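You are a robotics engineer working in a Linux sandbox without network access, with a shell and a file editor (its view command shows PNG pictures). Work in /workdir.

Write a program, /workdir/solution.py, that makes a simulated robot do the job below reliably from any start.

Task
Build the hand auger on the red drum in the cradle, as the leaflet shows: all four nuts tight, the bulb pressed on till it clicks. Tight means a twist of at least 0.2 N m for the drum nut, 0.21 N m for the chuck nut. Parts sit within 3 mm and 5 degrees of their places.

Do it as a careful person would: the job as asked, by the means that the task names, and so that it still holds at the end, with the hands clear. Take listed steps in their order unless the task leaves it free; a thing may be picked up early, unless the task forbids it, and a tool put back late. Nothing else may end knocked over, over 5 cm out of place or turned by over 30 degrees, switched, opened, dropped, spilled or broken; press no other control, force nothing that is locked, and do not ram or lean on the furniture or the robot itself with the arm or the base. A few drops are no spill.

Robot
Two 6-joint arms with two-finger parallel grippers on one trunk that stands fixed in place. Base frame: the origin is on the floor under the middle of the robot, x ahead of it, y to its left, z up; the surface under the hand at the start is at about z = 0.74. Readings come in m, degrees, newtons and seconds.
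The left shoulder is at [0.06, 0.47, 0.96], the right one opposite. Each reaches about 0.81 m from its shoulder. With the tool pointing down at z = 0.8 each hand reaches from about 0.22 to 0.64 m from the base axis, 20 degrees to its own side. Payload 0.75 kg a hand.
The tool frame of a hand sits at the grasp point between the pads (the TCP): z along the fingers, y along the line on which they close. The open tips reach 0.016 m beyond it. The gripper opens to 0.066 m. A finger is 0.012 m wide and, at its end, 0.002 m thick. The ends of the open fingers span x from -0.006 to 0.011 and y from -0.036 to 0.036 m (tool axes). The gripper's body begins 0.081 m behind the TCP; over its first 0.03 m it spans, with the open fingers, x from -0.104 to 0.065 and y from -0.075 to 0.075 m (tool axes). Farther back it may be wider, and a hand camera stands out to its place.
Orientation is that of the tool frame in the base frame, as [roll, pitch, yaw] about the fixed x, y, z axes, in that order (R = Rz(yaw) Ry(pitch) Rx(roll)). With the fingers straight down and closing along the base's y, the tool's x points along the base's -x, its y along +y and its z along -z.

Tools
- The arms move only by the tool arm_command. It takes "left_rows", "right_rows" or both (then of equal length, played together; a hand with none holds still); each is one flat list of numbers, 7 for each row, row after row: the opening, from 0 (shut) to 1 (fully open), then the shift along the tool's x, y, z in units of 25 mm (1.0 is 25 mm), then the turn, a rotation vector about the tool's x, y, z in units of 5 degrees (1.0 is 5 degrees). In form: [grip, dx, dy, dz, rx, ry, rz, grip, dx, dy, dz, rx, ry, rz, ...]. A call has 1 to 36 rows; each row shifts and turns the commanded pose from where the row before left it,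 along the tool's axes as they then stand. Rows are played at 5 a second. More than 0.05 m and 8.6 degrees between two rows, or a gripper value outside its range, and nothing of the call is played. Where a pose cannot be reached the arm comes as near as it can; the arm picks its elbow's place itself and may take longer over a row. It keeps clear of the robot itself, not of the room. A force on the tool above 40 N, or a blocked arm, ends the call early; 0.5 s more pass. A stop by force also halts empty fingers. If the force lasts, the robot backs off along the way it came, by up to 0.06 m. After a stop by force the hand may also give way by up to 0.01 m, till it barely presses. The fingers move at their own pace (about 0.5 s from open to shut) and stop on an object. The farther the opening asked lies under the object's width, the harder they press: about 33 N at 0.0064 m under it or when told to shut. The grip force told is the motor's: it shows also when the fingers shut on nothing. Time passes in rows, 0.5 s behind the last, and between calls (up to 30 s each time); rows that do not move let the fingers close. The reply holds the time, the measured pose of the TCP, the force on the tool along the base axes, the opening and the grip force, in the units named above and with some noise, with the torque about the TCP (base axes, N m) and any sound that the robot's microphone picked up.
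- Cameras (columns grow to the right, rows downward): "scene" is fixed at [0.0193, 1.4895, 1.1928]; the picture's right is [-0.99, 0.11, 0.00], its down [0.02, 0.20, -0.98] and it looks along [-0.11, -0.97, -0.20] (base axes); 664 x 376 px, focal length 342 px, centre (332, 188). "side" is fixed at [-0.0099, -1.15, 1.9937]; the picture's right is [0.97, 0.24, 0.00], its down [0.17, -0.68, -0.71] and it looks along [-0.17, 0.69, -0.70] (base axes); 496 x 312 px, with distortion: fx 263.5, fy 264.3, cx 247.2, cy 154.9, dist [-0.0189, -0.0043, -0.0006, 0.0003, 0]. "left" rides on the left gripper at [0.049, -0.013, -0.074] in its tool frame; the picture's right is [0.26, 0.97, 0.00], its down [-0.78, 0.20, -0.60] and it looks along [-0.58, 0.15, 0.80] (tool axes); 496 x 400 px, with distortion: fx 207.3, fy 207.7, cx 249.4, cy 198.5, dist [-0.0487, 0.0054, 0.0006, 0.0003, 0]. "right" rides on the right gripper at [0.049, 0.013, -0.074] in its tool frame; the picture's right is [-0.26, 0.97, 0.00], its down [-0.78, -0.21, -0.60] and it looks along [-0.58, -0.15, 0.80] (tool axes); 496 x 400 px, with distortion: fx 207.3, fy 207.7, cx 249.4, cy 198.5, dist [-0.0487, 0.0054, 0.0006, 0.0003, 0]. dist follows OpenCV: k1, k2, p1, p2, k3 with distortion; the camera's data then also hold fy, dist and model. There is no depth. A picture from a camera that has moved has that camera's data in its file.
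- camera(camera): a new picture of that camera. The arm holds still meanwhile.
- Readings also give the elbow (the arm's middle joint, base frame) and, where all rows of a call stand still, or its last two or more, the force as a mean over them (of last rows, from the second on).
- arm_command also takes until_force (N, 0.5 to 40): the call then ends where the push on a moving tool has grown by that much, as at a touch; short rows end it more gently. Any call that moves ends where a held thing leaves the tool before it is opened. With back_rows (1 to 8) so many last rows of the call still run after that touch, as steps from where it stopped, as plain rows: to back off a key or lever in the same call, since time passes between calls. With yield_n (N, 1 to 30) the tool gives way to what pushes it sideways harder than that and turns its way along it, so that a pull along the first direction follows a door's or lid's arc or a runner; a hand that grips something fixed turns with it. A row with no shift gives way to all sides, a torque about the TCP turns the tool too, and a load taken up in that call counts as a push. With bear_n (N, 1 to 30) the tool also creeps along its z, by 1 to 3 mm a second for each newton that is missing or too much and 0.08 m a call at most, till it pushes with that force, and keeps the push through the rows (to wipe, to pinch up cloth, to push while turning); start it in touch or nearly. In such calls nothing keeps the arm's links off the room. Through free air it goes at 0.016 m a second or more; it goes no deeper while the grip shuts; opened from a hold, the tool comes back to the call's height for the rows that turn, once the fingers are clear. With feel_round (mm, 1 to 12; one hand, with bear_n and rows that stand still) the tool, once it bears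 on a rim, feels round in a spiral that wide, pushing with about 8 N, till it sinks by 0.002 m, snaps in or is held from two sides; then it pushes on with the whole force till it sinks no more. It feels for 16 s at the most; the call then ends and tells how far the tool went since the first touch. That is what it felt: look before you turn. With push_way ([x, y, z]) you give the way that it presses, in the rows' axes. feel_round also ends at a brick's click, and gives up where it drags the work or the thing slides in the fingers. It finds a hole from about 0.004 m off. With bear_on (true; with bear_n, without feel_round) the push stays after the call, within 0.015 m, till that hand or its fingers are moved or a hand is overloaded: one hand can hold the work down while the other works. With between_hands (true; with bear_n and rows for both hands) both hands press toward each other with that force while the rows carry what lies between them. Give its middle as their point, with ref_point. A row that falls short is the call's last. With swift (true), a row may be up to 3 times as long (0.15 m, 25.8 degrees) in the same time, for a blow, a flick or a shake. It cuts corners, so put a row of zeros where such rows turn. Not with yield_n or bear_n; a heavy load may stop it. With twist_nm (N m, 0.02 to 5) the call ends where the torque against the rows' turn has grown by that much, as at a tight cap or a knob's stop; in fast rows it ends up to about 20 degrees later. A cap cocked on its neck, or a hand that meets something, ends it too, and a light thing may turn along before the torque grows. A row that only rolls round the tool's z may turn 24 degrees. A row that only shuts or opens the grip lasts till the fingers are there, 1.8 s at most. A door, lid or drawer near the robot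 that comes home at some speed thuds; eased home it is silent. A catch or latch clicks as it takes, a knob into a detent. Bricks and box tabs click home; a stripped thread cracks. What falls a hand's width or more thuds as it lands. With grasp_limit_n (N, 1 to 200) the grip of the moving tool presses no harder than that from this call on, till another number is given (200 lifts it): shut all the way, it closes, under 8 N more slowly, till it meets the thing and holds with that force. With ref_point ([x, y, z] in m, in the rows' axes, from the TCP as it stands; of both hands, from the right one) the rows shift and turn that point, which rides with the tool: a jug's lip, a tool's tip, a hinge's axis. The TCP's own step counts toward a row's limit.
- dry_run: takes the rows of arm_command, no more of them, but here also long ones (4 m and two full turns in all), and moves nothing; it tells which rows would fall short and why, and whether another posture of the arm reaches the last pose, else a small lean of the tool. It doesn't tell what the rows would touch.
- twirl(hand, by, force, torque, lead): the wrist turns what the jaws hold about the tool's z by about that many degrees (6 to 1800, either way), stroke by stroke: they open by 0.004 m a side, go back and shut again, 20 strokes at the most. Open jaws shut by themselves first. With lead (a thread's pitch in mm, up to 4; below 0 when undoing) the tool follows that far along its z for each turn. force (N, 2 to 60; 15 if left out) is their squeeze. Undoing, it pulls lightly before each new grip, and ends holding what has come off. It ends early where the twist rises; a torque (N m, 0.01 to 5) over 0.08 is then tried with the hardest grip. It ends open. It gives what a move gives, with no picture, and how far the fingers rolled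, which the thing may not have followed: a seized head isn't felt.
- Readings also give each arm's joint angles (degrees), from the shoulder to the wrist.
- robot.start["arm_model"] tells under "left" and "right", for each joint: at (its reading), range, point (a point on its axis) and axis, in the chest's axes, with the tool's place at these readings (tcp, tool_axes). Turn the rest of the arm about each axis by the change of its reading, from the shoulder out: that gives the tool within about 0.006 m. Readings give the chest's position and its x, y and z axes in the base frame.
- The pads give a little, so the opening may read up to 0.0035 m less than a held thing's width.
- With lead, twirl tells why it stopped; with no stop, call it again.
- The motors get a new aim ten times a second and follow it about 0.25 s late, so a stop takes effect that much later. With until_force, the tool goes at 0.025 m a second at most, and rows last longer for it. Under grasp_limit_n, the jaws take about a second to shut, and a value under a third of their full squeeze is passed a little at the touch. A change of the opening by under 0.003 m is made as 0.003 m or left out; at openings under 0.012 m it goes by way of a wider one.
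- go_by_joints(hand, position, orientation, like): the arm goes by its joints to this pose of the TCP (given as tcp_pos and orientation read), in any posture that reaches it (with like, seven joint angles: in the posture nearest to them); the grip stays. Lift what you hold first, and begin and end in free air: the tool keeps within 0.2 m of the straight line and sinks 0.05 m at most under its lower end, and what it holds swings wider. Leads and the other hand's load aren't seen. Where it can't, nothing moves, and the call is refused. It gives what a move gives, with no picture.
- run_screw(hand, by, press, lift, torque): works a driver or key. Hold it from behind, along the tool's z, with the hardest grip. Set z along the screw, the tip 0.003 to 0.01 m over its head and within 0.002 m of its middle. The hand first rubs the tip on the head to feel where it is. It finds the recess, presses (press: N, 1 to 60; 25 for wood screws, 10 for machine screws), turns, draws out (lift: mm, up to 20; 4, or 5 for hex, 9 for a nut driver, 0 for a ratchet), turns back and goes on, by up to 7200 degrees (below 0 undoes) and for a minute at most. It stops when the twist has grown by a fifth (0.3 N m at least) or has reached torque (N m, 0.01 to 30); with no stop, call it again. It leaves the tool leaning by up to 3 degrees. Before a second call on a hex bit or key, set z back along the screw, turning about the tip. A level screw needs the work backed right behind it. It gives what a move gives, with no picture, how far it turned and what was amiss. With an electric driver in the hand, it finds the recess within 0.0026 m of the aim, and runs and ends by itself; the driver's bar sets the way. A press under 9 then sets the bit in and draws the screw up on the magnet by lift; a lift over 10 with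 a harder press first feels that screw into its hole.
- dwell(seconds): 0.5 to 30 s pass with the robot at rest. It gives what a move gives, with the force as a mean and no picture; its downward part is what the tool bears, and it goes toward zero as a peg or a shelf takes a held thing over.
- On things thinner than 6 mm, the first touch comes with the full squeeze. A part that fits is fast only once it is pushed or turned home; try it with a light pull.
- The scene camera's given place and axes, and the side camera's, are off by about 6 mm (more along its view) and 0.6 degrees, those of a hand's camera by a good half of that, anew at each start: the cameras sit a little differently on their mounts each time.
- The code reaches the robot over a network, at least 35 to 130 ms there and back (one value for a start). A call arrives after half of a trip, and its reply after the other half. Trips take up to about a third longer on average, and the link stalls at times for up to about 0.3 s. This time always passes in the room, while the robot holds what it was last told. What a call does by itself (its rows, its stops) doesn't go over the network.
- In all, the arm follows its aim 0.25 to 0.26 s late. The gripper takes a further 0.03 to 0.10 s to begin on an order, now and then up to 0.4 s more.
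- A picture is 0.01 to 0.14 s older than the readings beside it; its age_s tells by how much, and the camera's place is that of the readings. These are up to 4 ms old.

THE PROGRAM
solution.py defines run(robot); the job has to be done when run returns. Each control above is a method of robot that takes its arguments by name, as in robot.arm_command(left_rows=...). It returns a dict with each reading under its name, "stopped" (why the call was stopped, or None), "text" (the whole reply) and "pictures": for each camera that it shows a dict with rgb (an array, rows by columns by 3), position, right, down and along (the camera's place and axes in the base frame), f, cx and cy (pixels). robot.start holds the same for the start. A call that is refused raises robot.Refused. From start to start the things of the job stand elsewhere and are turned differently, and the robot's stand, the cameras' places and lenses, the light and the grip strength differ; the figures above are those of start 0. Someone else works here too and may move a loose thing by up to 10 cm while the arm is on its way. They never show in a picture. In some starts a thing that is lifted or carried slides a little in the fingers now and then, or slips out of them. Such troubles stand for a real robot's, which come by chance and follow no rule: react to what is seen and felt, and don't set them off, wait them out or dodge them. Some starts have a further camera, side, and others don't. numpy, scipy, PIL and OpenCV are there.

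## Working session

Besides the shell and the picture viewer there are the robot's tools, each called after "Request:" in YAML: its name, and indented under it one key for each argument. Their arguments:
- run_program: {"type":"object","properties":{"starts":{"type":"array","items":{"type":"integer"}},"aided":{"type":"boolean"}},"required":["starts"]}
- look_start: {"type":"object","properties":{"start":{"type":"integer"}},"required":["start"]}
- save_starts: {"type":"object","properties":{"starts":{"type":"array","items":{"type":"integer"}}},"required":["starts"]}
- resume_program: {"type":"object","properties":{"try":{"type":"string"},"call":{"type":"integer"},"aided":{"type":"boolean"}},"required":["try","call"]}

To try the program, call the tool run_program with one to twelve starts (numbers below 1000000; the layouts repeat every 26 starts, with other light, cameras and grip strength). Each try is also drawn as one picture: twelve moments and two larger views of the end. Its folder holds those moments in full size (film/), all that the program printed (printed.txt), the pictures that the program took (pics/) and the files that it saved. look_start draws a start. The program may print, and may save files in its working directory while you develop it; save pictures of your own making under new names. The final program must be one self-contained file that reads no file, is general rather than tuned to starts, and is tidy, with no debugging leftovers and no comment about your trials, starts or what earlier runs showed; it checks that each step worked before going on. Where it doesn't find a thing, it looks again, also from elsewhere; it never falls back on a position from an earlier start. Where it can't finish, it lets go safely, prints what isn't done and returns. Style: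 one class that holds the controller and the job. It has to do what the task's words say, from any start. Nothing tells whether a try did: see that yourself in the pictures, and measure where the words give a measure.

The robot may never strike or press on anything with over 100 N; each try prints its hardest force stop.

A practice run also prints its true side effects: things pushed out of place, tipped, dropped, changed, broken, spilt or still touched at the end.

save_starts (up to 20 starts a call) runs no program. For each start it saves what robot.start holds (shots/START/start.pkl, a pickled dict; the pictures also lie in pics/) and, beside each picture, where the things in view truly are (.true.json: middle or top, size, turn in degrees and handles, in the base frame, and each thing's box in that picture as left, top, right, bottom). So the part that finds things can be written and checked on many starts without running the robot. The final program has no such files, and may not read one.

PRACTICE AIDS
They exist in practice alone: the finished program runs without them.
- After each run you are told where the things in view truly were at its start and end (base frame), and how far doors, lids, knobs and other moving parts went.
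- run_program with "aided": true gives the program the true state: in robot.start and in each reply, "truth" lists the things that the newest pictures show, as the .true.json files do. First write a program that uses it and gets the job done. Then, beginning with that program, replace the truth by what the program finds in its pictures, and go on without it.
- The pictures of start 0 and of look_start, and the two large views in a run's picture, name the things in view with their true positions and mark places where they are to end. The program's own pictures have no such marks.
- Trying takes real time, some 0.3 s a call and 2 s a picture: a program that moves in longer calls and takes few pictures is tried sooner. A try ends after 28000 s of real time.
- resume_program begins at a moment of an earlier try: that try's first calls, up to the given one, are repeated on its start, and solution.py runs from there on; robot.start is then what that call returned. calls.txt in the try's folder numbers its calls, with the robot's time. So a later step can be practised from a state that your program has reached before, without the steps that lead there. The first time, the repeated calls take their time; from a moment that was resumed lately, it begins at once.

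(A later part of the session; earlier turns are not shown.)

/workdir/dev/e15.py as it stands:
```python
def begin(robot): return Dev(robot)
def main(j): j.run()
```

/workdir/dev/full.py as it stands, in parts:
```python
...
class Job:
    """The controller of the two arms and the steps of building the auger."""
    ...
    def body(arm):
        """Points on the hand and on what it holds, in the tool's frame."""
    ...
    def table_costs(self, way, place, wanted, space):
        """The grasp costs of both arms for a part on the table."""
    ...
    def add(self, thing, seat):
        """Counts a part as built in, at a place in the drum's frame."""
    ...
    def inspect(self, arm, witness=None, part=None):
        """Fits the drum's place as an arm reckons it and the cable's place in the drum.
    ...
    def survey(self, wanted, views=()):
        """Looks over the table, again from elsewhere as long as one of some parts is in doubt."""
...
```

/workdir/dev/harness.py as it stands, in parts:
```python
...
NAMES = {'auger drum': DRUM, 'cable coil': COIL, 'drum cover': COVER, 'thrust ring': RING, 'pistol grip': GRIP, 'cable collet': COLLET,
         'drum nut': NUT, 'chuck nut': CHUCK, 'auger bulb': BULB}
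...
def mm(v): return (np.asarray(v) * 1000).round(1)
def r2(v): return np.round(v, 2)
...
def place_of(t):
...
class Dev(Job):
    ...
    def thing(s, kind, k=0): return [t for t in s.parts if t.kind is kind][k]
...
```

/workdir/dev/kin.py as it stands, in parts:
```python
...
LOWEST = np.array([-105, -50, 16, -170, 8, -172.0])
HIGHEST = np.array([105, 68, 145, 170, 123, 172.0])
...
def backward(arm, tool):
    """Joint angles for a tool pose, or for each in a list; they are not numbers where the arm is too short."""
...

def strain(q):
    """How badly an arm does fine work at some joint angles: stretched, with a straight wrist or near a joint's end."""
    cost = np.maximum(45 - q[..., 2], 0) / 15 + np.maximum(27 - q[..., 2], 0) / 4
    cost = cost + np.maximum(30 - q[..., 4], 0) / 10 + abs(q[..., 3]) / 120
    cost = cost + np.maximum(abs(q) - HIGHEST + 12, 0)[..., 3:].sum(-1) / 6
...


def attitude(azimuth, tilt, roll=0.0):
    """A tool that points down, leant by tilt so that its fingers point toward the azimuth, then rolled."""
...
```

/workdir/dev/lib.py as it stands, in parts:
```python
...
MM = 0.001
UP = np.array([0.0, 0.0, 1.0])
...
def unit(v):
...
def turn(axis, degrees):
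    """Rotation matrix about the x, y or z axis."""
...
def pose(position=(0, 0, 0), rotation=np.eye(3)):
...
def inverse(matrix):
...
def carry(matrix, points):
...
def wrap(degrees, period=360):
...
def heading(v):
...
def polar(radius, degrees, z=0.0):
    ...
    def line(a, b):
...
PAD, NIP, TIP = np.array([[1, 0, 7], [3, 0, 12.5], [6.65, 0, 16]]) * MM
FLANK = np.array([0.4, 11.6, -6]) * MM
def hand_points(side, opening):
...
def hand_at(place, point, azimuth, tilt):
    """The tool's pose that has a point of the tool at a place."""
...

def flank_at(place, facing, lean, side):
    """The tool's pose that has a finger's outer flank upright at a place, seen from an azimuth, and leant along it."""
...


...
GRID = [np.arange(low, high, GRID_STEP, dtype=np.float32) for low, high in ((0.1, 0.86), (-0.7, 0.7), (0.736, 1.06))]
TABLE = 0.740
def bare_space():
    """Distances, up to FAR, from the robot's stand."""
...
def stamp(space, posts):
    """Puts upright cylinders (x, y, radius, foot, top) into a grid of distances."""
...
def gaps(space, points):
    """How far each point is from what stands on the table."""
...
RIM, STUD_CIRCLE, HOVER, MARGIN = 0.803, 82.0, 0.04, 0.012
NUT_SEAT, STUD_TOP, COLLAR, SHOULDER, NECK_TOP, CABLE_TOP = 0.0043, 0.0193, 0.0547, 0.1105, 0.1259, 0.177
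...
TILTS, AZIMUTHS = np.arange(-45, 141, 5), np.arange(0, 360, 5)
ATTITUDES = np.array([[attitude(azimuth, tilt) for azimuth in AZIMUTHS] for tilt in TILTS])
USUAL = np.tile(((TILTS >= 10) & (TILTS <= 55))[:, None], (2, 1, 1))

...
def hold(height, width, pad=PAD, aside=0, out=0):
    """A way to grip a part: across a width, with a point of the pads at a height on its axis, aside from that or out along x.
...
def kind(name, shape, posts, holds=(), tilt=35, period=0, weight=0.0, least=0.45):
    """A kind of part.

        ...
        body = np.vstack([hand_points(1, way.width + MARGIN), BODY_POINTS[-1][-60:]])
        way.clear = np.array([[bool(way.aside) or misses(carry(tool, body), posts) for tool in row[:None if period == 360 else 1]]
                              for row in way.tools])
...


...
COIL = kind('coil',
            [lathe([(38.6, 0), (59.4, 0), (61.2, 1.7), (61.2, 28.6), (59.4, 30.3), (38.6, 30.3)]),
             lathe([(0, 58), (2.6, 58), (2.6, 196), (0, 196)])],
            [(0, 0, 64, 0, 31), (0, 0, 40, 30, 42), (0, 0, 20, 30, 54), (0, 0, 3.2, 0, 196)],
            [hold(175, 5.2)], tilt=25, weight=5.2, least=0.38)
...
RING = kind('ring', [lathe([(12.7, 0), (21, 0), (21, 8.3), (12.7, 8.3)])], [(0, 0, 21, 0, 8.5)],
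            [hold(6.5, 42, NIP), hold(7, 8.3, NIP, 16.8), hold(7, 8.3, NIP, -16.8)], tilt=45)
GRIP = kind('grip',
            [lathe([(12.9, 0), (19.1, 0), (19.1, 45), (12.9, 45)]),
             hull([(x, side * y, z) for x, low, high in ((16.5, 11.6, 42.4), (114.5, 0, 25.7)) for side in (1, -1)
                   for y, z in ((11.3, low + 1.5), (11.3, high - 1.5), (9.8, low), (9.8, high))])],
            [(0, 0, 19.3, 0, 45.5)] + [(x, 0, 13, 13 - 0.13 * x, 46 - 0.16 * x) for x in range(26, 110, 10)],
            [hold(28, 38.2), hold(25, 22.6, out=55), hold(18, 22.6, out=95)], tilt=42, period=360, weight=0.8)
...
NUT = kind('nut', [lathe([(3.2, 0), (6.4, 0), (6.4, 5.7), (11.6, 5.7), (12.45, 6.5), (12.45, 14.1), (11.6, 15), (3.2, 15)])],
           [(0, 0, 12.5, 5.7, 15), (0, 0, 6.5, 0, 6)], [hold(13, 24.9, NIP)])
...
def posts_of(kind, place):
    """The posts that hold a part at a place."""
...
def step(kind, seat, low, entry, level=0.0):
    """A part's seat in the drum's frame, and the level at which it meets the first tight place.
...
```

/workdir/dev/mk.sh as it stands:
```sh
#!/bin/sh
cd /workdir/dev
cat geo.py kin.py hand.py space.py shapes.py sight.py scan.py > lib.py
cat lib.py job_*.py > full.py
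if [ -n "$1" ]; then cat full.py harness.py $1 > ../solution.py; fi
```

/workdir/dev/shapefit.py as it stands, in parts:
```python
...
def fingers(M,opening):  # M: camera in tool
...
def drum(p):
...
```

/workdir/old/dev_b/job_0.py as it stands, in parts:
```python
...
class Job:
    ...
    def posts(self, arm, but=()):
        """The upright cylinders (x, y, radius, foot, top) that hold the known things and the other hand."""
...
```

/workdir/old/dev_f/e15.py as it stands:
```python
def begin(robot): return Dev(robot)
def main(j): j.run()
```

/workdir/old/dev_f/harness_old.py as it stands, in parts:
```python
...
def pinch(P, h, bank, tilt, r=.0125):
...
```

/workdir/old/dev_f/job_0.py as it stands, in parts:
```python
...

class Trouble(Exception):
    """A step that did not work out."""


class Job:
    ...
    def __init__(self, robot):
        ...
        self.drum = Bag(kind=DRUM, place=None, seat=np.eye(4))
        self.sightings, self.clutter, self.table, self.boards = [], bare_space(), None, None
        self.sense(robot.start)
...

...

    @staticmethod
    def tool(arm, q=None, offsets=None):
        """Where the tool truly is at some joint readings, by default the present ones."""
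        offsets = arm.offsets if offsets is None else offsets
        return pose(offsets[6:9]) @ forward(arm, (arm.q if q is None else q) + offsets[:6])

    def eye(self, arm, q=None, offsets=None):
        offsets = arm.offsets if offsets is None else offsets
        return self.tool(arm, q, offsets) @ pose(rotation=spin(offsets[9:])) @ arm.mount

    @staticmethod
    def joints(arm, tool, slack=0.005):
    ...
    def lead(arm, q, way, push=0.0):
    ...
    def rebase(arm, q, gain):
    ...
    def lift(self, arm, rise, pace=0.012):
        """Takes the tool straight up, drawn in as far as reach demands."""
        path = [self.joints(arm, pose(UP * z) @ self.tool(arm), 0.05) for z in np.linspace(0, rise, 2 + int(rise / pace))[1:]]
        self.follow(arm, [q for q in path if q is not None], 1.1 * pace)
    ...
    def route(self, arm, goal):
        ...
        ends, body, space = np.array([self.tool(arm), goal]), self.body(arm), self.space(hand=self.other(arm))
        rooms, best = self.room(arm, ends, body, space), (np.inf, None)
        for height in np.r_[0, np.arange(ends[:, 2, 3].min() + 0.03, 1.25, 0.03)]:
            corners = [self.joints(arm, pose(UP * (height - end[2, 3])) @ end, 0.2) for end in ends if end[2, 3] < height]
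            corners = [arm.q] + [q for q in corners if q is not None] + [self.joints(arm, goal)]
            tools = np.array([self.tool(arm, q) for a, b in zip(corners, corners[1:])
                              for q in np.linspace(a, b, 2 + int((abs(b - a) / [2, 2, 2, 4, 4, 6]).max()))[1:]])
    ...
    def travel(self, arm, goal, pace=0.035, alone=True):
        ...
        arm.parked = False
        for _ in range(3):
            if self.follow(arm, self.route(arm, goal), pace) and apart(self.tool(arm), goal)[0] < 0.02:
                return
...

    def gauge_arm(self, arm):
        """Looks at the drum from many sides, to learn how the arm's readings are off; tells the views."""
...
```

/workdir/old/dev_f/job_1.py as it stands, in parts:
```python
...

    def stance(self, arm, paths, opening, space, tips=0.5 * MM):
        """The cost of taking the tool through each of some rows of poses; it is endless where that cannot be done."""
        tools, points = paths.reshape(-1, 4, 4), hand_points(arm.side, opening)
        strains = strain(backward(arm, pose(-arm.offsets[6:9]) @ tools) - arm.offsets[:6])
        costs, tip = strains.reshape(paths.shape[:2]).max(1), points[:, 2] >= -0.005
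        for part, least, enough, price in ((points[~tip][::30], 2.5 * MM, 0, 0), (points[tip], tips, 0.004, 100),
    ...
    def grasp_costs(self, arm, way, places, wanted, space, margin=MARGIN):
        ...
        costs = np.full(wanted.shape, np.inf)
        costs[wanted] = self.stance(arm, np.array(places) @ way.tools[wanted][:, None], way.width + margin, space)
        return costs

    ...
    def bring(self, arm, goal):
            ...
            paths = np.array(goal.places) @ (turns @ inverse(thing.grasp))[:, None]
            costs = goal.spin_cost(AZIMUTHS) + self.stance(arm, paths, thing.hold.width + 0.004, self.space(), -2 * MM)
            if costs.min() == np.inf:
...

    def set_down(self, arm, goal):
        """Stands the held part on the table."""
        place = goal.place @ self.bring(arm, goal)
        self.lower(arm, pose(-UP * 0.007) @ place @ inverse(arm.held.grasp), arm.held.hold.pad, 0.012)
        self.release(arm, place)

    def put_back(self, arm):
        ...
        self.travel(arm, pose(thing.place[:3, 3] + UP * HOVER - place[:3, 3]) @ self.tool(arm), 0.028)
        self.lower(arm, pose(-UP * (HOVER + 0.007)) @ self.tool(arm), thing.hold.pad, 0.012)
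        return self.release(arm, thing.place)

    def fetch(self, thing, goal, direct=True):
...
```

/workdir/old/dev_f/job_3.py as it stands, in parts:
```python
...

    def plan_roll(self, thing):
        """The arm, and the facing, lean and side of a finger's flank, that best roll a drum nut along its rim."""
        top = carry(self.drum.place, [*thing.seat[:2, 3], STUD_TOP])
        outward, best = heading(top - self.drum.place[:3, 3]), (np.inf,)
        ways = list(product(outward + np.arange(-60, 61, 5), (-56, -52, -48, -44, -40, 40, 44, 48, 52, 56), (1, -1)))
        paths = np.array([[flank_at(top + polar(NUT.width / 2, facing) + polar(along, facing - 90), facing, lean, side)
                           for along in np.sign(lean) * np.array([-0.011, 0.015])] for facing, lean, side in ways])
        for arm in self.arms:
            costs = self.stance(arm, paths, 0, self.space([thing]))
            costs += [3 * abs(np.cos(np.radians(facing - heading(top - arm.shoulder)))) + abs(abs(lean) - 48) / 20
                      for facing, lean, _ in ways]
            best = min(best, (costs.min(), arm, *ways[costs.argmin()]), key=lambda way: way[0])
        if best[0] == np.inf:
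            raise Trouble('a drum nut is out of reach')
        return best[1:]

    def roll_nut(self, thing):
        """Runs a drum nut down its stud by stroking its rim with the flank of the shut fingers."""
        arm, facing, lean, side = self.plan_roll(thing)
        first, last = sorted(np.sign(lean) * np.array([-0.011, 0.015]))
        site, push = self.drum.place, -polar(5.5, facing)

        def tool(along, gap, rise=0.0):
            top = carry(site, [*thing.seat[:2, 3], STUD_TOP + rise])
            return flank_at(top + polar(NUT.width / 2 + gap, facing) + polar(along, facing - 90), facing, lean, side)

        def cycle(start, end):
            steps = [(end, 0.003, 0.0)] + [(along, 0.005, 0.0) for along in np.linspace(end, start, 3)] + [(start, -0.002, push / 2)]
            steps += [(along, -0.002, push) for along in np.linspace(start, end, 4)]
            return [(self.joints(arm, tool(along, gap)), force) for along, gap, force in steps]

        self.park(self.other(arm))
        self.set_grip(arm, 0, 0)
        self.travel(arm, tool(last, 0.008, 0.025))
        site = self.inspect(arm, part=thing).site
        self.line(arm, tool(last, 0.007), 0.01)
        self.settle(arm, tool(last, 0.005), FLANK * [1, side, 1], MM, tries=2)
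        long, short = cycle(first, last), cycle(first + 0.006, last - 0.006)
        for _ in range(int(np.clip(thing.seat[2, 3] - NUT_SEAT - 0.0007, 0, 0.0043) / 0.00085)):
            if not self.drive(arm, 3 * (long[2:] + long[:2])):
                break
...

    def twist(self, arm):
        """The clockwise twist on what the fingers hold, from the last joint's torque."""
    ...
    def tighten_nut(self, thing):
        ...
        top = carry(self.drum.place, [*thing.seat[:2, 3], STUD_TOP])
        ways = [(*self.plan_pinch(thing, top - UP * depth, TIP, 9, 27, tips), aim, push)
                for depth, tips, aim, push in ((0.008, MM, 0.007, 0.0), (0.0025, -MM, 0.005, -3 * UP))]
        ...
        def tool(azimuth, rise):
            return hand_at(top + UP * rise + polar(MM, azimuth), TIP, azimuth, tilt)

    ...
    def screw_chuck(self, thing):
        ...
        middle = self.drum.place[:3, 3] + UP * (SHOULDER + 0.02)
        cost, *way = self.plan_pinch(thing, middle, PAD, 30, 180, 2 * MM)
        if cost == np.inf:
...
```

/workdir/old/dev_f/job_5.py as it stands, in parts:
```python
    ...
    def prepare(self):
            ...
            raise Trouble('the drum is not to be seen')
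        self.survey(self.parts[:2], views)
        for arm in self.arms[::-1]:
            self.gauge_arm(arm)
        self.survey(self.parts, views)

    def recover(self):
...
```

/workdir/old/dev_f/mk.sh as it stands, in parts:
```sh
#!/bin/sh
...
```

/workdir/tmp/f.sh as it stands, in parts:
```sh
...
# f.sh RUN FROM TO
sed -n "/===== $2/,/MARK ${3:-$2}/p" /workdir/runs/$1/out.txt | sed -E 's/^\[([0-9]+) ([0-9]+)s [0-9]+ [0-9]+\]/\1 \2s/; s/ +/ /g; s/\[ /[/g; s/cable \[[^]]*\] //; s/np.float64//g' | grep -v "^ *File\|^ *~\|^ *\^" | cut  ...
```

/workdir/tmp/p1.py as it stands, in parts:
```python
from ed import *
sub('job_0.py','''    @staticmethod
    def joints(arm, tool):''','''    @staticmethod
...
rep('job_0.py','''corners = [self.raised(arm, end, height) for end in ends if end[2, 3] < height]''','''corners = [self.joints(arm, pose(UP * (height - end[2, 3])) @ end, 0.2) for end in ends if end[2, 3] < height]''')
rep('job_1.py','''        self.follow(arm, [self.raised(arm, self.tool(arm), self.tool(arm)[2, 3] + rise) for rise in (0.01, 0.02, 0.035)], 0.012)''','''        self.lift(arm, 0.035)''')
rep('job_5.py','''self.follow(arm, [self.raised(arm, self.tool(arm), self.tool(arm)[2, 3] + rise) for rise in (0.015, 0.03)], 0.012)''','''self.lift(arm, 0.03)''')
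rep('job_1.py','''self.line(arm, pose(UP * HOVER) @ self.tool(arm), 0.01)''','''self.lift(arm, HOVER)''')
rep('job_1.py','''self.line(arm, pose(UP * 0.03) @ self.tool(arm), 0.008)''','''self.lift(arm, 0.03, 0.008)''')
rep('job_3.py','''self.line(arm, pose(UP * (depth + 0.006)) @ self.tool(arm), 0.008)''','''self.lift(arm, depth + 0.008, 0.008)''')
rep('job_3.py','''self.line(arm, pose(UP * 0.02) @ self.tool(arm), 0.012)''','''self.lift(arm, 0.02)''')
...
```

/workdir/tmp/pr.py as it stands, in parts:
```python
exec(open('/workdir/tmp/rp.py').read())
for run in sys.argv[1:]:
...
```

```bash
cd /workdir; mkdir -p old/dev_g; cp dev/*.py old/dev_g/; cd tmp; cat > e.py <<'E'
from ed import *
# reach
sub('job_0.py','    @staticmethod\n    def joints(','    @staticmethod\n    def lead(','''    @staticmethod
    def joints(arm, tool, slack=0.005, bend=0.0):
        """The joint readings that put the tool at a pose, or None; it is drawn in by some slack where reach or a least bend demands."""
        inward = unit((arm.shoulder - tool[:3, 3]) * [1, 1, 0])
        for back in slack * np.linspace(0, 1, 15) ** 2:
            q = backward(arm, pose(back * inward - arm.offsets[6:9]) @ tool) - arm.offsets[:6]
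            if (LOWEST < q).all() and (q < HIGHEST).all() and q[2] > bend:
                return q
        return None

''')
rep('job_0.py',"path = [self.joints(arm, pose(UP * z) @ self.tool(arm), 0.05) for z in np.linspace(0, rise, 2 + int(rise / pace))[1:]]",
"path = [self.joints(arm, pose(UP * z) @ self.tool(arm), 0.05, min(arm.q[2] - 6, 30))\n                for z in np.linspace(0, rise, 2 + int(rise / pace))[1:]]")
rep('job_0.py',"""        rooms, best = self.room(arm, ends, body, space), (np.inf, None)
""","""        rooms, best, last = self.room(arm, ends, body, space), (np.inf, None), self.joints(arm, goal)
""")
rep('job_0.py',"""            corners = [self.joints(arm, pose(UP * (height - end[2, 3])) @ end, 0.2) for end in ends if end[2, 3] < height]
            corners = [arm.q] + [q for q in corners if q is not None] + [self.joints(arm, goal)]
""","""            corners = [self.joints(arm, pose(UP * (height - end[2, 3])) @ end, 0.2, min(q[2] - 3, 45))
                       for end, q in zip(ends, (arm.q, last)) if end[2, 3] < height]
            corners = [arm.q] + [q for q in corners if q is not None] + [last]
""")
rep('job_0.py',"""        for _ in range(3):
            if self.follow(arm, self.route(arm, goal), pace) and""","""        for slower in (1, 1.5, 2, 3):
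            if self.follow(arm, self.route(arm, goal), pace / slower) and""")
rep('kin.py','''def strain(q):
    """How badly an arm does fine work at some joint angles: stretched, with a straight wrist or near a joint's end."""
    cost = np.maximum(45 - q[..., 2], 0) / 15 + np.maximum(27 - q[..., 2], 0) / 4
''','''def strain(q, load=0.0):
    """How badly an arm does fine work under some load: stretched, with a straight wrist or near a joint's end."""
    cost = np.maximum(45 - q[..., 2], 0) / 15 + np.maximum(27 - q[..., 2], 0) / 4 + load * np.maximum(60 - q[..., 2], 0) / 40
''')
rep('job_1.py','def stance(self, arm, paths, opening, space, tips=0.5 * MM):','def stance(self, arm, paths, opening, space, tips=0.5 * MM, load=0.0):')
rep('job_1.py','@ tools) - arm.offsets[:6])\n        costs, tip','@ tools) - arm.offsets[:6], load)\n        costs, tip')
rep('job_1.py','way.width + margin, space)\n','way.width + margin, space, load=way.load)\n')
rep('job_1.py','self.space(), -2 * MM)','self.space(), -2 * MM, thing.kind.weight)')
rep('shapes.py','        way.clear = ','        way.load = weight\n        way.clear = ')
rep('shapes.py','(TILTS <= 55)','(TILTS <= 70)')
rep('job_1.py','''        self.lower(arm, pose(-UP * 0.007) @ place @ inverse(arm.held.grasp), arm.held.hold.pad, 0.012)
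        self.release(arm, place)
''','''        self.stand(arm, place)
''')
rep('job_1.py','''        self.lower(arm, pose(-UP * (HOVER + 0.007)) @ self.tool(arm), thing.hold.pad, 0.012)
        return self.release(arm, thing.place)
''','''        return self.stand(arm, pose(thing.place[:3, 3], place[:3, :3]))
''')
rep('job_1.py','''    def set_down(self''','''    def stand(self, arm, place):
        """Lowers the held part onto the table, and lets go of it."""
        for _ in range(3):
            if self.lower(arm, pose(-UP * 0.007) @ place @ inverse(arm.held.grasp), arm.held.hold.pad, 0.012) < 0.016:
                break
        self.release(arm, place)

    def set_down(self''')
rep('job_1.py','''        """Stands the held part on the table."""
        place = goal.place @ self.bring(arm, goal)
        self.stand(arm, place)
''','''        self.stand(arm, goal.place @ self.bring(arm, goal))
''')
# gauging
rep('job_0.py',"self.sightings, self.clutter, self.table, self.boards = [], bare_space(), None, None",
"self.sightings, self.table, self.boards = [], None, None\n        self.clutter = np.minimum(bare_space(), GRID[2] - np.float32(TABLE + COIL.posts[:, 4].max()))")
sub('job_0.py','    def gauge_arm(',None,'''    def gauge_arm(self, arm, ways):
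        """Looks at the drum in some ways (swing, tilt, roll), to learn how the arm's readings are off."""
        space = self.space()
        for way in ways:
            tools = (self.vantage(arm, self.drum.place[:3, 3], *way, np.array([x, 0, 0.14]), space) for x in (0.005, -0.045, -0.1))
            tool = next((tool for tool in tools if tool is not None), None)
            if tool is not None:
                rough = sum(seen.arm is arm for seen in self.sightings) < 3
                self.sight_drum(self.look_from(arm, tool), 40 if rough else 15, range(-12, 13, 4) if rough else (-4, 0, 4))
''')
rep('job_5.py','''        self.survey(self.parts[:2], views)
        for arm in self.arms[::-1]:
            self.gauge_arm(arm)
        self.survey(self.parts, views)
''','''        arms = sorted(self.arms, key=lambda arm: np.linalg.norm(arm.shoulder - self.drum.place[:3, 3]))
        for ways, wanted in zip(GAUGING, (self.parts[:2], self.parts)):
            for arm in arms:
                self.gauge_arm(arm, ways)
            self.survey(wanted, views)
''')
rep('job_0.py','''

class Trouble''','''GAUGING = ([(0, 20, 0), (25, 35, 20), (-25, 35, -20), (0, 5, 0)],
           [(0, 25, 0), (0, 10, 40), (35, 35, 0), (45, 55, 15), (0, 55, 0), (-45, 55, -15), (-35, 35, 0), (0, 15, -45)])


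class Trouble''')
# nuts
sub('job_3.py','    def plan_roll(','    def twist(','''    def plan_roll(self, thing):
        """The arm, and the facing, lean and side of a finger's flank, that best roll a drum nut along its rim."""
        top = carry(self.drum.place, [*thing.seat[:2, 3], STUD_TOP])
        outward, best = heading(top - self.drum.place[:3, 3]), (np.inf,)
        ways = list(product(outward + np.arange(-60, 61, 5), np.outer((-1, 1), (30, 35, 40, 44, 48, 52, 56)).ravel(), (1, -1)))
        paths = np.array([[flank_at(top + polar(NUT.width / 2, facing) + polar(along, facing - 90), facing, lean, side)
                           for along in flank_span(lean)] for facing, lean, side in ways])
        for arm in self.arms:
            costs = self.stance(arm, paths, 0, self.space([thing]), load=3)
            costs += [3 * abs(np.cos(np.radians(facing - heading(top - arm.shoulder)))) + abs(abs(lean) - 48) / 20
                      for facing, lean, _ in ways]
            best = min(best, (costs.min(), arm, *ways[costs.argmin()]), key=lambda way: way[0])
        if best[0] == np.inf:
            raise Trouble('a drum nut is out of reach')
        return best[1:]

    def roll_nut(self, thing):
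        """Runs a drum nut down its stud by stroking its rim with the flank of the shut fingers."""
        arm, facing, lean, side = self.plan_roll(thing)
        first, last = flank_span(lean)
        site, push, inset = self.drum.place, -polar(5.5, facing), 0.2 * (last - first)

        def tool(along, gap, rise=0.0):
            top = carry(site, [*thing.seat[:2, 3], STUD_TOP + rise])
            return flank_at(top + polar(NUT.width / 2 + gap, facing) + polar(along, facing - 90), facing, lean, side)

        def stroke(start, end):
            steps = [(start, 0.005, 0.0), (start, -0.002, push / 2)] + [(along, -0.002, push) for along in np.linspace(start, end, 4)]
            steps += [(end, 0.003, 0.0), (end, 0.005, 0.0), ((start + end) / 2, 0.005, 0.0)]
            return [(self.joints(arm, tool(along, gap)), force) for along, gap, force in steps]

        self.park(self.other(arm))
        self.set_grip(arm, 0, 0)
        rounds = [0.0] * int(np.clip(thing.seat[2, 3] - NUT_SEAT - 0.0007, 0, 0.0043) / 0.00085) + [inset] * int(0.2 / (last - first - inset))
        for _ in range(3):
            self.travel(arm, tool(last, 0.008, 0.025))
            site = self.inspect(arm, part=thing).site
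            self.line(arm, tool(last, 0.007), 0.01)
            self.settle(arm, tool(last, 0.005), FLANK * [1, side, 1], MM, tries=2)
            while rounds and self.drive(arm, 3 * (steps := stroke(first + rounds[0], last - rounds[0]))):
                self.rebase(arm, steps[-1][0], 0.3)
                rounds.pop(0)
            self.line(arm, tool(first, 0.01, 0.025), 0.012)
            if not rounds:
                return self.add(thing, pose([*thing.seat[:2, 3], NUT_SEAT]))
        raise Trouble('a drum nut does not run down')

    def plan_pinch(self, thing, middle, shortest, longest, tips):
        """The (cost, arm, tilt, azimuths) of the best clockwise stroke of the fingers about an upright axis.

        It shuns strokes that would wedge a leaning finger in between a drum nut and the cover.
        """
        best, space = (np.inf,), self.space([thing])
        for arm, tilt in product(self.arms, (0, 8, 16, 25, 32, 39, 45, 50)):
            azimuths, point = heading(middle - arm.shoulder) + np.arange(150, -151, -3), nip_of(tilt) if thing.kind is NUT else PAD
            tools = np.array([[hand_at(middle + UP * rise, point, azimuth, tilt) for rise in (0, 0.03)] for azimuth in azimuths])
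            costs = self.stance(arm, tools, thing.kind.width + 0.005, space, tips)
            if thing.kind is NUT:
                wedging = abs(wrap(azimuths - heading(middle - self.drum.place[:3, 3]) - 90)) < 45
                costs += wedging * tilt / 6
            for count in range(shortest // 3 + 1, longest // 3 + 2):
                worst = np.lib.stride_tricks.sliding_window_view(costs, count).max(1)
                cost = worst.min() + tilt / 30 + 4 * np.log(longest / (3 * count - 3))
                best = min(best, (cost, arm, tilt, azimuths[worst.argmin():][:count]), key=lambda way: way[0])
        return best

''')
rep('job_3.py',"top - UP * depth, TIP, 9, 27, tips)","top - UP * depth, 9, 27, tips)")
rep('job_3.py',"return hand_at(top + UP * rise + polar(MM, azimuth), TIP, azimuth, tilt)","return hand_at(top + UP * rise, nip_of(tilt), azimuth, tilt)")
rep('job_3.py',"self.plan_pinch(thing, middle, PAD, 30, 180, 2 * MM)","self.plan_pinch(thing, middle, 30, 180, 2 * MM)")
rep('hand.py','''def flank_at(''','''def nip_of(tilt):
    """The point of a leaning tool that is level with its tips and upright under the middle of what they pinch."""
    return TIP + (5.1 - 0.135 * tilt) * MM * turn('y', tilt) @ [-1, 0, 0]


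def flank_span(lean):
    """How far a leaning finger's flank reaches to either side."""
    return sorted(np.sign(lean) * min(0.67 / np.cos(np.radians(lean)), 1) * np.array([-0.011, 0.015]))


def flank_at(''')
E
python e.py; cd ..; dev/mk.sh e15.py; python - <<'E'
import sys; sys.path.insert(0,'/workdir/dev')
from lib import *
for t in (0,25,45):
    T=hand_at(np.zeros(3),nip_of(t),0,t); print(t,nip_of(t)*1000,carry(T,TIP)*1000)
E
cat tmp/mock.py | head -60
```

```text
0 [ 1.55  0.   16.  ] [-5.1  0.   0. ]
25 [ 5.08661907  0.         16.7290165 ] [-1.725  0.     0.   ]
45 [ 7.33942911  0.         15.31057089] [0.975 0.    0.   ]
import sys; sys.path[:0]=['/workdir/tmp','/workdir/dev']
exec(open('/workdir/dev/full.py').read()+open('/workdir/dev/harness.py').read())
from dbg import sheet, overlay; from tt import *
COL={'drum':(170,35,30),'cover':(170,35,30),'coil':(45,45,45),'grip':(45,45,45),'nut':(55,55,55),'collet':(190,150,50),'ring':(215,205,215),'chuck':(215,205,215),'bulb':(215,205,215)}
class Mock:
    class Refused(Exception): pass
    def __init__(s,i):
        s.start=pickle.load(open(f'/workdir/shots/{i}/start.pkl','rb')); s.r=dict(s.start); T=truth(i); s.pic=s.start['pictures']
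        s.w=[Bag(kind=NAMES[t['name']],place=place_of(t),by=None,on=False,turn=0) for t in T if t['name'] in NAMES]
        s.w=[t for k,t in enumerate(s.w) if t.kind is NUT or not any(o.kind is t.kind for o in s.w[k+1:])]; s.drum=next(t for t in s.w if t.kind is DRUM)
        s.junk=[[hull([(np.array(t['centre'])+turn('z',t['yaw'])@(np.array(t['size'])*[x,y,0]/2))*[1,1,0]*1000+[0,0,z*1000] for x in(-1,1) for y in(-1,1) for z in (.74,t['foot_top_z'][1]-.01*(t['name']=='auger parts board'))])] for t in T if t['name']=='auger parts board']
        s.T={n:pose(s.start[n+'_tcp_pos'],Rotation.from_euler('xyz',s.start[n+'_orientation'],degrees=True).as_matrix()) for n in('left','right')}
        s.mount={n:inverse(s.T[n])@make_view(s.pic[n]).pose for n in s.T}; s.op={n:.066 for n in s.T}; s.clock=0; s.rays={}; s.nut=None
    def reply(s):
        r=dict(s.r,clock=s.clock,text='',pictures={})
        for n,T in s.T.items():
            r[n+'_tcp_pos']=T[:3,3].tolist(); r[n+'_orientation']=Rotation.from_matrix(T[:3,:3]).as_euler('xyz',degrees=True).tolist(); r[n+'_opening']=round(s.op[n],4)
            r[n+'_ft_torque']=[0,0,.3*(s.nut is not None and s.op[n]<.033 and (s.nut.kind is NUT or s.nut.turn>60))]
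            if 'press' in s.j.robot.tag: r['text']='snap'
        return r
    def arm_command(s,left_rows=None,right_rows=None,**k):
        n='left' if left_rows else 'right'; rows=np.reshape(left_rows or right_rows,(-1,7)); assert np.isfinite(rows).all() and len(rows)<=36
        assert (np.linalg.norm(rows[:,1:4],axis=1)<2).all() and (np.linalg.norm(rows[:,4:],axis=1)<1.72).all()
        for g,*d in rows:
            s.T[n]=s.T[n]@pose(np.array(d[:3])*.025,spin(np.array(d[3:])*5)); held=next((t for t in s.w if t.by==n),None); s.clock+=.2
            if held: held.place=s.T[n]@held.grasp
            if g>0:
                s.op[n]=g*.066; s.nut=None
                if held:
                    held.by=None; rel=inverse(s.drum.place)@held.place; st=min((x for x in STEPS if x.kind is held.kind),key=lambda x:np.linalg.norm((x.seat-rel)[:2,3]))
                    if np.linalg.norm((st.seat-rel)[:2,3])<.006:
                        held.on=True; held.place=s.drum.place@pose(st.seat[:3,3]+UP*{'nut':.0055,'chuck':.006,'bulb':.0025}.get(held.kind.name,0),rel[:3,:3]); held.seat=st.seat
                    else: held.place=pose(UP*(TABLE-carry(held.place,post_points(held.kind.posts))[:,2].min()))@held.place
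            elif not held and s.op[n]>0 and not s.nut:
                s.op[n]=0; tag=s.j.robot.tag
                for t in s.w:
                    if t.on:
                        if ('fasten' in tag and t.kind is NUT or 'screw' in tag and t.kind is CHUCK) and np.linalg.norm((s.T[n]-t.place)[:3,3])<.028: s.nut=t; s.op[n]=t.kind.width-.001
                        continue
                    for way in t.kind.holds:
                        if np.linalg.norm(carry(t.place,way.tools[...,:3,3]+way.tools[...,:3,:3]@way.pad)-carry(s.T[n],way.pad),axis=-1).min()<.003 and any(getattr(p,'hold',0) is way for p in s.j.parts): t.by=n; t.grasp=inverse(s.T[n])@t.place; s.op[n]=way.width-.001
            if s.nut: s.nut.turn+=1; s.nut.place[2,3]=s.drum.place[2,3]+s.nut.seat[2,3]
        s.clock+=.7; return s.reply()
    def camera(s,camera):
        n=camera; v=make_view(s.pic[n]); v.pose=s.T[n]@s.mount[n]; s.clock+=.3
        if n not in s.rays: s.rays[n]=rays_of(v,np.stack(np.meshgrid(np.arange(496),np.arange(400)),-1))
        R=s.rays[n]; W=R@v.pose[:3,:3].T; D=(TABLE-v.pose[2,3])/np.minimum(W[...,2],-1e-6); F=v.pose[:3,3]+W*D[...,None]
        im=np.where(((F[...,0]>.22)&(F[...,0]<.9)&(F[...,1]<.6)&(F[...,1]>-.8))[...,None],[135.,150,138],[150.,130,120]); eye=inverse(v.pose)
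        items=[(t.kind.shape,eye@t.place,COL[t.kind.name],post_points(t.kind.posts)) for t in s.w]+[(f,p,(60,60,60),f[0].points) for f,p in zip(FINGERS,finger_places(s.mount[n],s.op[n]))]+[(b,eye,(150,105,70),b[0].points) for b in s.junk]
        for shape,p,c,pts in items:
            P=carry(p,pts); P=P[P[:,2]>.3*np.linalg.norm(P,axis=1)]
            if not len(P): continue
            q=project(v,P); lo=np.clip(q.min(0)-8,0,[496,400]).astype(int); hi=np.clip(q.max(0)+8,0,[496,400]).astype(int)
            if (hi-lo).min()<3: continue
            w=slice(lo[1],hi[1]),slice(lo[0],hi[0]); d=depth_of([(shape,p)],R[w].reshape(-1,3)).reshape(R[w].shape[:2]); m=d<D[w]
            X=W[w]*np.where(np.isfinite(d),d,9)[...,None]; N=unit(np.cross(np.gradient(X,axis=0),np.gradient(X,axis=1))*1e8)
            im[w][m]=(np.array(c)*(.7+.4*abs(N@unit(np.array([.3,.2,1]))))[...,None])[m]; D[w][m]=d[m]
        r=s.reply(); r['pictures']={n:dict(s.pic[n],rgb=np.clip(cv2.GaussianBlur(im,(0,0),.7)+np.random.randn(400,496,3),0,255).astype(np.uint8),position=v.pose[:3,3],right=v.pose[:3,0],down=v.pose[:3,1],along=v.pose[:3,2])}; return r
class M(Dev):
    lead=staticmethod(lambda *a,**k: np.zeros(6))
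```

```bash
cd /workdir; sed -i 's/int(0.2 \/ (last - first - inset))/int(0.34 \/ (last - first - inset))/' dev/job_3.py; dev/mk.sh e15.py; tail -12 tmp/mock.py | cut -c1-220; (timeout 560 python tmp/mock.py 14 > tmp/m14.txt 2>&1 &); timeout 560 python tmp/mock.py 10 > tmp/m10.txt 2>&1; sleep 20; tail -3 tmp/m14.txt tmp/m10.txt | cut -c1-200; for l in 14 10; do grep "plan\|TROUBLE\|recover\|Stopped\|built\|Error\|locate" tmp/mock$l/out.txt | sed -E 's/^\[[^]]*\]//; s/ +/ /g' | cut -c1-150; done
```

```text
    def roll_nut(s,thing): super().roll_nut(thing); s.world(thing).place[2,3]=RIM+NUT_SEAT
    def view_work(s,thing):
        if 'swing' in s.robot.tag: s.world(thing).place=thing.place.copy()
        return super().view_work(thing)
    def mark(s,name): s.say('MARK',name)
if __name__=='__main__':
  for i in map(int,sys.argv[1:]):
    os.makedirs(f'/workdir/tmp/mock{i}',exist_ok=True); os.chdir(f'/workdir/tmp/mock{i}'); open('views.pkl','w'); out=sys.stdout; sys.stdout=open('out.txt','w',buffering=1)
    r=Mock(i); j=M(r); r.j=j
    try: j.run()
    except Exception: traceback.print_exc(file=sys.stdout)
    sys.stdout=out; print(i,'steps',j.count,'clock',round(r.clock),[l[:200] for l in open('out.txt') if 'TROUBLE' in l or 'Error' in l or 'recover ' in l][:4],flush=True)
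 locate 12 coil 0.93 | cover 0.93 | nut 0.88 | nut 0.88 | nut 0.88 | ring 0.95 | grip 0.93 | collet 0.98 | chuck 0.97 | bulb 0.97 
 locate 12 coil 0.93 | cover 0.93 | nut 0.88 | nut 0.88 | nut 0.77 | ring 0.95 | grip 0.92 | collet 0.98 | chuck 0.97 | bulb 0.97 
 plan ring [614. 98. 740.] left cost 7.04 hold 2 tilt 25 az -25 ('via', array([ 320., -140., 740.]), array([0., 0., 1.]))
 plan grip [674. -73. 740.] left cost 6.05 hold 2 tilt 50 az -30 ('via', array([280., 120., 740.]), array([0., 0., 1.]))
 plan coil [631. 380. 740.] left cost 0.01 hold 0 tilt 25 az -10 direct
 plan cover [443. 442. 740.] left cost 0.73 hold 0 tilt 45 az -151 direct
 plan nut [ 449. -159. 740.] right cost 3.79 hold 0 tilt 35 az 165 ('via', array([280., 40., 740.]), array([0., 0., 1.]))
 plan nut [281. 40. 740.] left cost 1.31 hold 0 tilt 30 az 90 direct
 plan roll left [60.03 35. -1. ]
 plan nut [395. 55. 749.] left cost 0.53 hold 0 tilt 20 az -50 direct
 plan roll left [65.03 44. -1. ]
 plan nut [303. -22. 740.] left cost 0.55 hold 0 tilt 35 az -160 direct
 plan roll left [-129.97 -48. 1. ]
 plan pinch 6.66 left 8 [28. 13.]
 plan pinch 3.4 left 39 [ -74. -101.]
 plan pinch 1.11 left 25 [-52. -79.]
 plan pinch 0.96 left 16 [ -7. -34.]
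 plan pinch 0.88 left 0 [ -87. -114.]
 plan pinch 0.59 left 0 [ -81. -108.]
 plan ring [ 320. -140. 740.] left cost 0.83 hold 0 tilt 30 az -65 direct
 plan grip [280. 120. 740.] left cost 0.61 hold 0 tilt 40 az 90 direct
 plan swing left from -119.87 by 8.87
 plan collet [ 535. -158. 740.] right cost 4.45 hold 0 tilt 40 az 120 ('via', array([280., 0., 740.]), array([0., 0., 1.]))
 plan collet [281. -0. 740.] left cost 1.41 hold 0 tilt 35 az -175 direct
 plan chuck [391. 185. 740.] left cost 0.38 hold 0 tilt 35 az 80 direct
 plan pinch 0.14 left 0 [120. -60.]
 plan bulb [662. 243. 740.] left cost 0.36 hold 0 tilt 40 az -75 direct
The auger is built.
 recover [None, None]
 locate 12 coil 0.93 | cover 0.93 | nut 0.90 | nut 0.90 | nut 0.88 | ring 0.90 | grip 0.93 | collet 0.79 up90 | chuck 0.97 | bulb 0.96 
 locate 12 coil 0.93 | cover 0.93 | nut 0.90 | nut 0.90 | nut 0.88 | ring 0.90 | grip 0.93 | collet 0.77 up90 | chuck 0.97 | bulb 0.96 
 recover there is no way to grip the collet [None, None]
 plan coil [579. 143. 740.] left cost 2.32 hold 0 tilt 55 az -85 direct
 recover there is no way to grip the collet [None, None]
 plan cover [366. 133. 740.] right cost 0.74 hold 0 tilt 40 az 53 direct
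 plan nut [ 279. -113. 740.] right cost 1.14 hold 0 tilt 30 az -90 direct
 plan roll right [-45.01 -40. -1. ]
 plan nut [317. -42. 740.] left cost 0.49 hold 0 tilt 30 az -95 direct
 plan roll right [139.99 48. -1. ]
 plan nut [ 465. -340. 740.] right cost 0.5 hold 0 tilt 35 az 155 direct
 plan roll right [-60.01 -30. 1. ]
 plan pinch inf
 plan pinch 7.44 right 16 [-11. -20.]
 plan pinch 0.92 left 25 [-41. -68.]
 plan pinch 0.92 left 25 [-38. -65.]
 plan pinch 1.28 right 25 [87. 60.]
 plan pinch 0.99 right 0 [33. 6.]
 plan ring [ 594. -119. 740.] right cost 2.18 hold 0 tilt 50 az 90 direct
 plan grip [ 538. -262. 740.] right cost 0.71 hold 0 tilt 35 az 105 direct
 plan collet [ 293. -383. 747.] right cost 6.54 hold 0 tilt 0 az 17 ('via', array([340., 0., 748.]), array([-0.77, 0.64, 0. ]))
 plan collet [339. 1. 748.] right cost 1.9 hold 0 tilt -25 az 142 direct
 TROUBLE the collet does not sit in its place ['slide_on', 'let_be']
 recover [None, None]
 locate 12 collet 0.36 NONE | chuck 0.90 | bulb 0.96 
 locate 24 collet 0.37 NONE | chuck 0.96 | bulb 0.93 
 locate 36 collet 0.34 NONE | chuck 0.96 | bulb 0.93 
 TROUBLE the collet is not to be seen ['slide_on', 'present', 'fetch', 'find', 'find']
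 recover [None, None]
 locate 12 collet 0.35 NONE | chuck 0.90 | bulb 0.96 
 locate 24 collet 0.37 NONE | chuck 0.96 | bulb 0.94 
 locate 36 collet 0.35 NONE | chuck 0.96 | bulb 0.93 
 TROUBLE the collet is not to be seen ['slide_on', 'present', 'fetch', 'find', 'find']
Stopped: the collet is not to be seen. Not done: put the collet on; put the chuck nut on; tighten the chuck nut; put the bulb on; press the bulb home;
 recover [None, None]tail: option used in invalid context -- 3
```

```bash
cd /workdir; grep -v "locate\|inspect\|wrench\|lower\|confirm" runs/049_start34/out.txt | grep "collet\|grip\|=====" | sed -E 's/^\[([0-9]+) [^]]*\]/\1/; s/ +/ /g' | cut -c1-170 | head -50; grep -o "collet [^|]*" runs/049_start34/out.txt runs/049_start36/out.txt | grep "up\|NONE" | head
```

```text
0 ===== 00prepare
125 ===== 01gather
125 ===== 02seat_coil coil
156 ===== 03gather
156 ===== 04seat_cover cover
261 ===== 05start_nut nut
317 ===== 06start_nut nut
370 ===== 07start_nut nut
424 ===== 08fasten_nut nut
498 ===== 09fasten_nut nut
542 ===== 10fasten_nut nut
604 ===== 11slide_on ring
644 ===== 12slide_on grip
648 find grip moved [ 0. -2. 1.] 0.64 e[ 2. -4. 2.]
648 TROUBLE there is no way to grip the grip ['slide_on', 'present', 'fetch', 'plan', 'plan']
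655 find grip moved [-1. 0. -0.] 0.63 e[ 2. -3. 1.]
655 TROUBLE there is no way to grip the grip ['slide_on', 'present', 'fetch', 'plan', 'plan']
662 find grip moved [ 1. -0. -1.] 0.63 e[ 2. -4. 0.]
662 TROUBLE there is no way to grip the grip ['slide_on', 'present', 'fetch', 'plan', 'plan']
Stopped: there is no way to grip the grip. Not done: put the pistol grip on; point the pistol grip as in the leaflet; put the collet on; put the chuck nut on; tighten the
runs/049_start34/out.txt:collet 0.34 NONE 
runs/049_start34/out.txt:collet 0.29 NONE 
runs/049_start34/out.txt:collet 0.63 up90 e[4. 0. 0.] tilt90 
```

```bash
cd /workdir; cat > tmp/hg.py <<'E'
exec(open('/workdir/tmp/rp.py').read())
for st in ('00','02','11'):
    j=replay('049_start34',st,Dev); g=j.thing(GRIP); loose=[t for t in j.parts if t.seat is None]; k=[t is g for t in loose].index(True)
    print(st,mm(g.place[:3,3]),heading(g.place[:3,0]))
    space=j.space([g,*loose[:k]])
    for part in loose[:k]: stamp(space,posts_of(part.kind,j.drum.place@part.step.seat))
    for way in GRIP.holds:
        c=j.table_costs(way,g.place,[True,True],space); s,i,a=np.unravel_index(c.argmin(),c.shape); print('  ',r2(c.min()),s,TILTS[i],wrap(AZIMUTHS[a]+heading(g.place[:3,0])),(c<np.inf).sum())
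E
python tmp/hg.py; grep "locate" runs/049_start34/out.txt | grep -o "grip [^|]*"; python tmp/vs.py 049_start34 645 648 1.0
```

```text
00 [648.  112.  740.7] -101.13562261487743
   2.1 0 40 -66.13562261487743 1
   inf 0 -45 -101.13562261487743 0
   inf 0 -45 -101.13562261487743 0
02 [648.  112.  740.7] -101.13562261487743
   2.1 0 40 -66.13562261487743 1
   inf 0 -45 -101.13562261487743 0
   inf 0 -45 -101.13562261487743 0
11 [648.  112.  740.7] -101.13562261487743
   2.1 0 40 -66.13562261487743 1
   inf 0 -45 -101.13562261487743 0
   inf 0 -45 -101.13562261487743 0
grip 0.46 up90 e[11. -3. -2.] 
grip 0.67 e[ 9. -4. -1.] 
grip 0.69 e[ 2. -2.  0.] 
grip 0.73 e[ 2. -2.  1.] 
```

View /workdir/tmp/v.png

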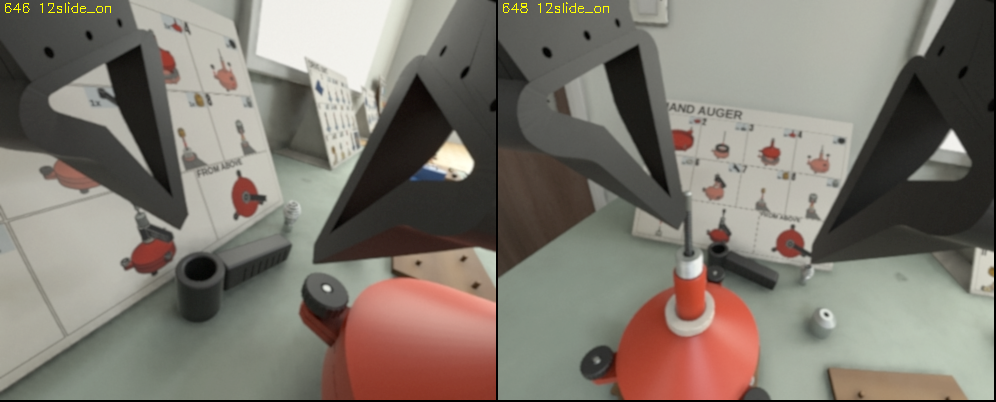

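```bash
cd /workdir; cat > tmp/gm.py <<'E'
exec(open('/workdir/tmp/rp.py').read())
def world(L):
    r=Rb(); r.start=pickle.load(open(f'/workdir/shots/{L}/start.pkl','rb')); j=Job(r); j.clutter=bare_space(); T=[t for t in truth(L) if t['name'] in NAMES]
    used=[]
    j.drum.place=place_of(next(t for t in T if t['name']=='auger drum'))
    for p in j.parts:
        t=next((t for t in T if NAMES[t['name']] is p.kind and not any(t is u for u in used)),None)
        if t: used.append(t); p.place=place_of(t)
    return j
if __name__=='__main__':
  for L,kind,at in ((1,NUT,(.648,.072)),(4,RING,(.604,.096))):
    j=world(L); th=min((t for t in j.parts if t.kind is kind),key=lambda t:np.hypot(*(t.place[:2,3]-at))); sp=j.space([th]); print(L,th.place[:3,3],j.drum.place[:3,3])
    for dx in (.02,.01,0,-.01,-.02,-.03):
        print('%+.0f'%(dx*1000),' '.join('%5.1f'%min(j.table_costs(w,pose([dx,dy,0])@th.place,USUAL,sp).min() for w in kind.holds) for dy in np.arange(.06,-.061,-.01)))
E
time python tmp/gm.py
```

```text
1 [0.648 0.072 0.74 ] [0.526 0.15  0.803]
+20   inf   inf   inf   inf   inf   inf   inf   inf   inf   inf   inf   inf   inf
+10   inf   inf   inf   inf   inf   inf   inf   inf   inf   inf   inf   inf   inf
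+0   inf   inf   inf   inf   inf   inf   inf   inf   inf   inf   inf   inf   inf
-10   inf   inf   inf   inf   inf   inf   inf   inf   inf   inf   inf   inf   inf
-20   inf   inf   inf   inf   inf   inf   inf   inf   inf   inf   inf   inf   inf
-30   inf   inf   inf   inf   inf   inf   inf   inf   inf   inf   inf   inf   inf
4 [0.604 0.096 0.74 ] [0.526 0.1   0.803]
+20   1.3   1.7   inf   inf   inf   inf   inf   inf   inf   inf   inf   inf   inf
+10   1.6   inf   inf   inf   inf   inf   inf   inf   inf   inf   inf   inf   inf
+0   1.8   inf   inf   inf   inf   inf   inf   inf   inf   inf   inf   inf   inf
-10   inf   inf   inf   inf   inf   inf   inf   inf   inf   inf   inf   inf   inf
-20   inf   inf   inf   inf   inf   inf   inf   inf   inf   inf   inf   inf   inf
-30   inf   inf   inf   inf   inf   inf   inf   inf   inf   inf   inf   inf   inf
real	0m6.027s
user	0m6.046s
sys	0m0.164s
```

```bash
cd /workdir; cat > tmp/g2.py <<'E'
exec(open('/workdir/tmp/gm.py').read().split("if __name__")[0])
j=world(1); th=min((t for t in j.parts if t.kind is NUT),key=lambda t:np.hypot(*(t.place[:2,3]-(.648,.072)))); sp=j.space([th])
print([(t.kind.name,mm(t.place[:2,3]).tolist()) for t in j.things])
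for arm in j.arms:
  for name,op,pt,z in (('grasp',.037,NIP,.753),('shut',0,np.array([.002,0,.014]),.751),('open+',.066,np.array([.002,.033,.014]),.751),('open-',.066,np.array([.002,-.033,.014]),.751)):
    h=heading(th.place[:3,3]-arm.shoulder); W=list(product(h+np.arange(-60,61,5),range(0,76,5),(0,) if name=='grasp' else range(-180,180,15)))
    R=np.array([attitude(*w) for w in W]); T=pose(np.r_[th.place[:2,3],z]-R@pt,R); q=backward(arm,T); ok=strain(q)<np.inf
    if not ok.any(): print(arm.name,name,'unreachable'); continue
    T,W,q=T[ok],np.array(W)[ok],q[ok]; body=hand_points(arm.side,op); room=j.room(arm,T,body[body[:,2]<0],sp)
    print(arm.name,name,*[(W[k].round().tolist(),mm(room[k]),q[k,2].round()) for k in np.argsort(-room)[:3]], 'n>3mm',(room>.003).sum())
    k=room.argmax(); P=carry(T[k],body); g=gaps(sp,P); print('    worst',mm(body[g.argmin()]),mm(P[g.argmin()]))
E
python tmp/g2.py | sed 's/np.float64//g'
```

```text
[('drum', [526.0, 150.0]), ('coil', [616.0, 353.0]), ('cover', [410.6, 355.0]), ('nut', [648.0, 72.0]), ('nut', [391.0, -172.0]), ('nut', [336.0, -197.0]), ('ring', [462.0, -199.0]), ('grip', [600.2, -109.8]), ('collet', [543.0, -157.0]), ('chuck', [406.0, 197.0]), ('bulb', [396.0, 95.0])]
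left grasp ([-14.0, 45.0, 0.0], (-7.6), (47.0)) ([-9.0, 55.0, 0.0], (-7.6), (54.0)) ([-9.0, 50.0, 0.0], (-7.8), (49.0)) n>3mm 0
    worst [ 33.   28.8 -75. ] [574.4 120.2 793.7]
left shut ([-49.0, 40.0, -60.0], (-7.4), (44.0)) ([-49.0, 40.0, -45.0], (-7.4), (44.0)) ([-44.0, 40.0, -45.0], (-7.5), (46.0)) n>3mm 0
    worst [ 33.   40.4 -85. ] [576.  145.  794.4]
left open+ ([-44.0, 40.0, -30.0], (-4.4), (42.0)) ([-64.0, 50.0, -60.0], (-4.8), (43.0)) ([-34.0, 40.0, -15.0], (-5.0), (43.0)) n>3mm 0
    worst [ 66.    0.  -80.5] [540.8  91.5 798.4]
left open- ([-59.0, 50.0, 105.0], (-6.6), (45.0)) ([-49.0, 45.0, 120.0], (-6.7), (45.0)) ([-44.0, 45.0, 120.0], (-6.7), (46.0)) n>3mm 0
    worst [ -15.  -75. -105.] [581.6 172.2 793. ]
right grasp unreachable
right shut unreachable
right open+ unreachable
right open- unreachable
```

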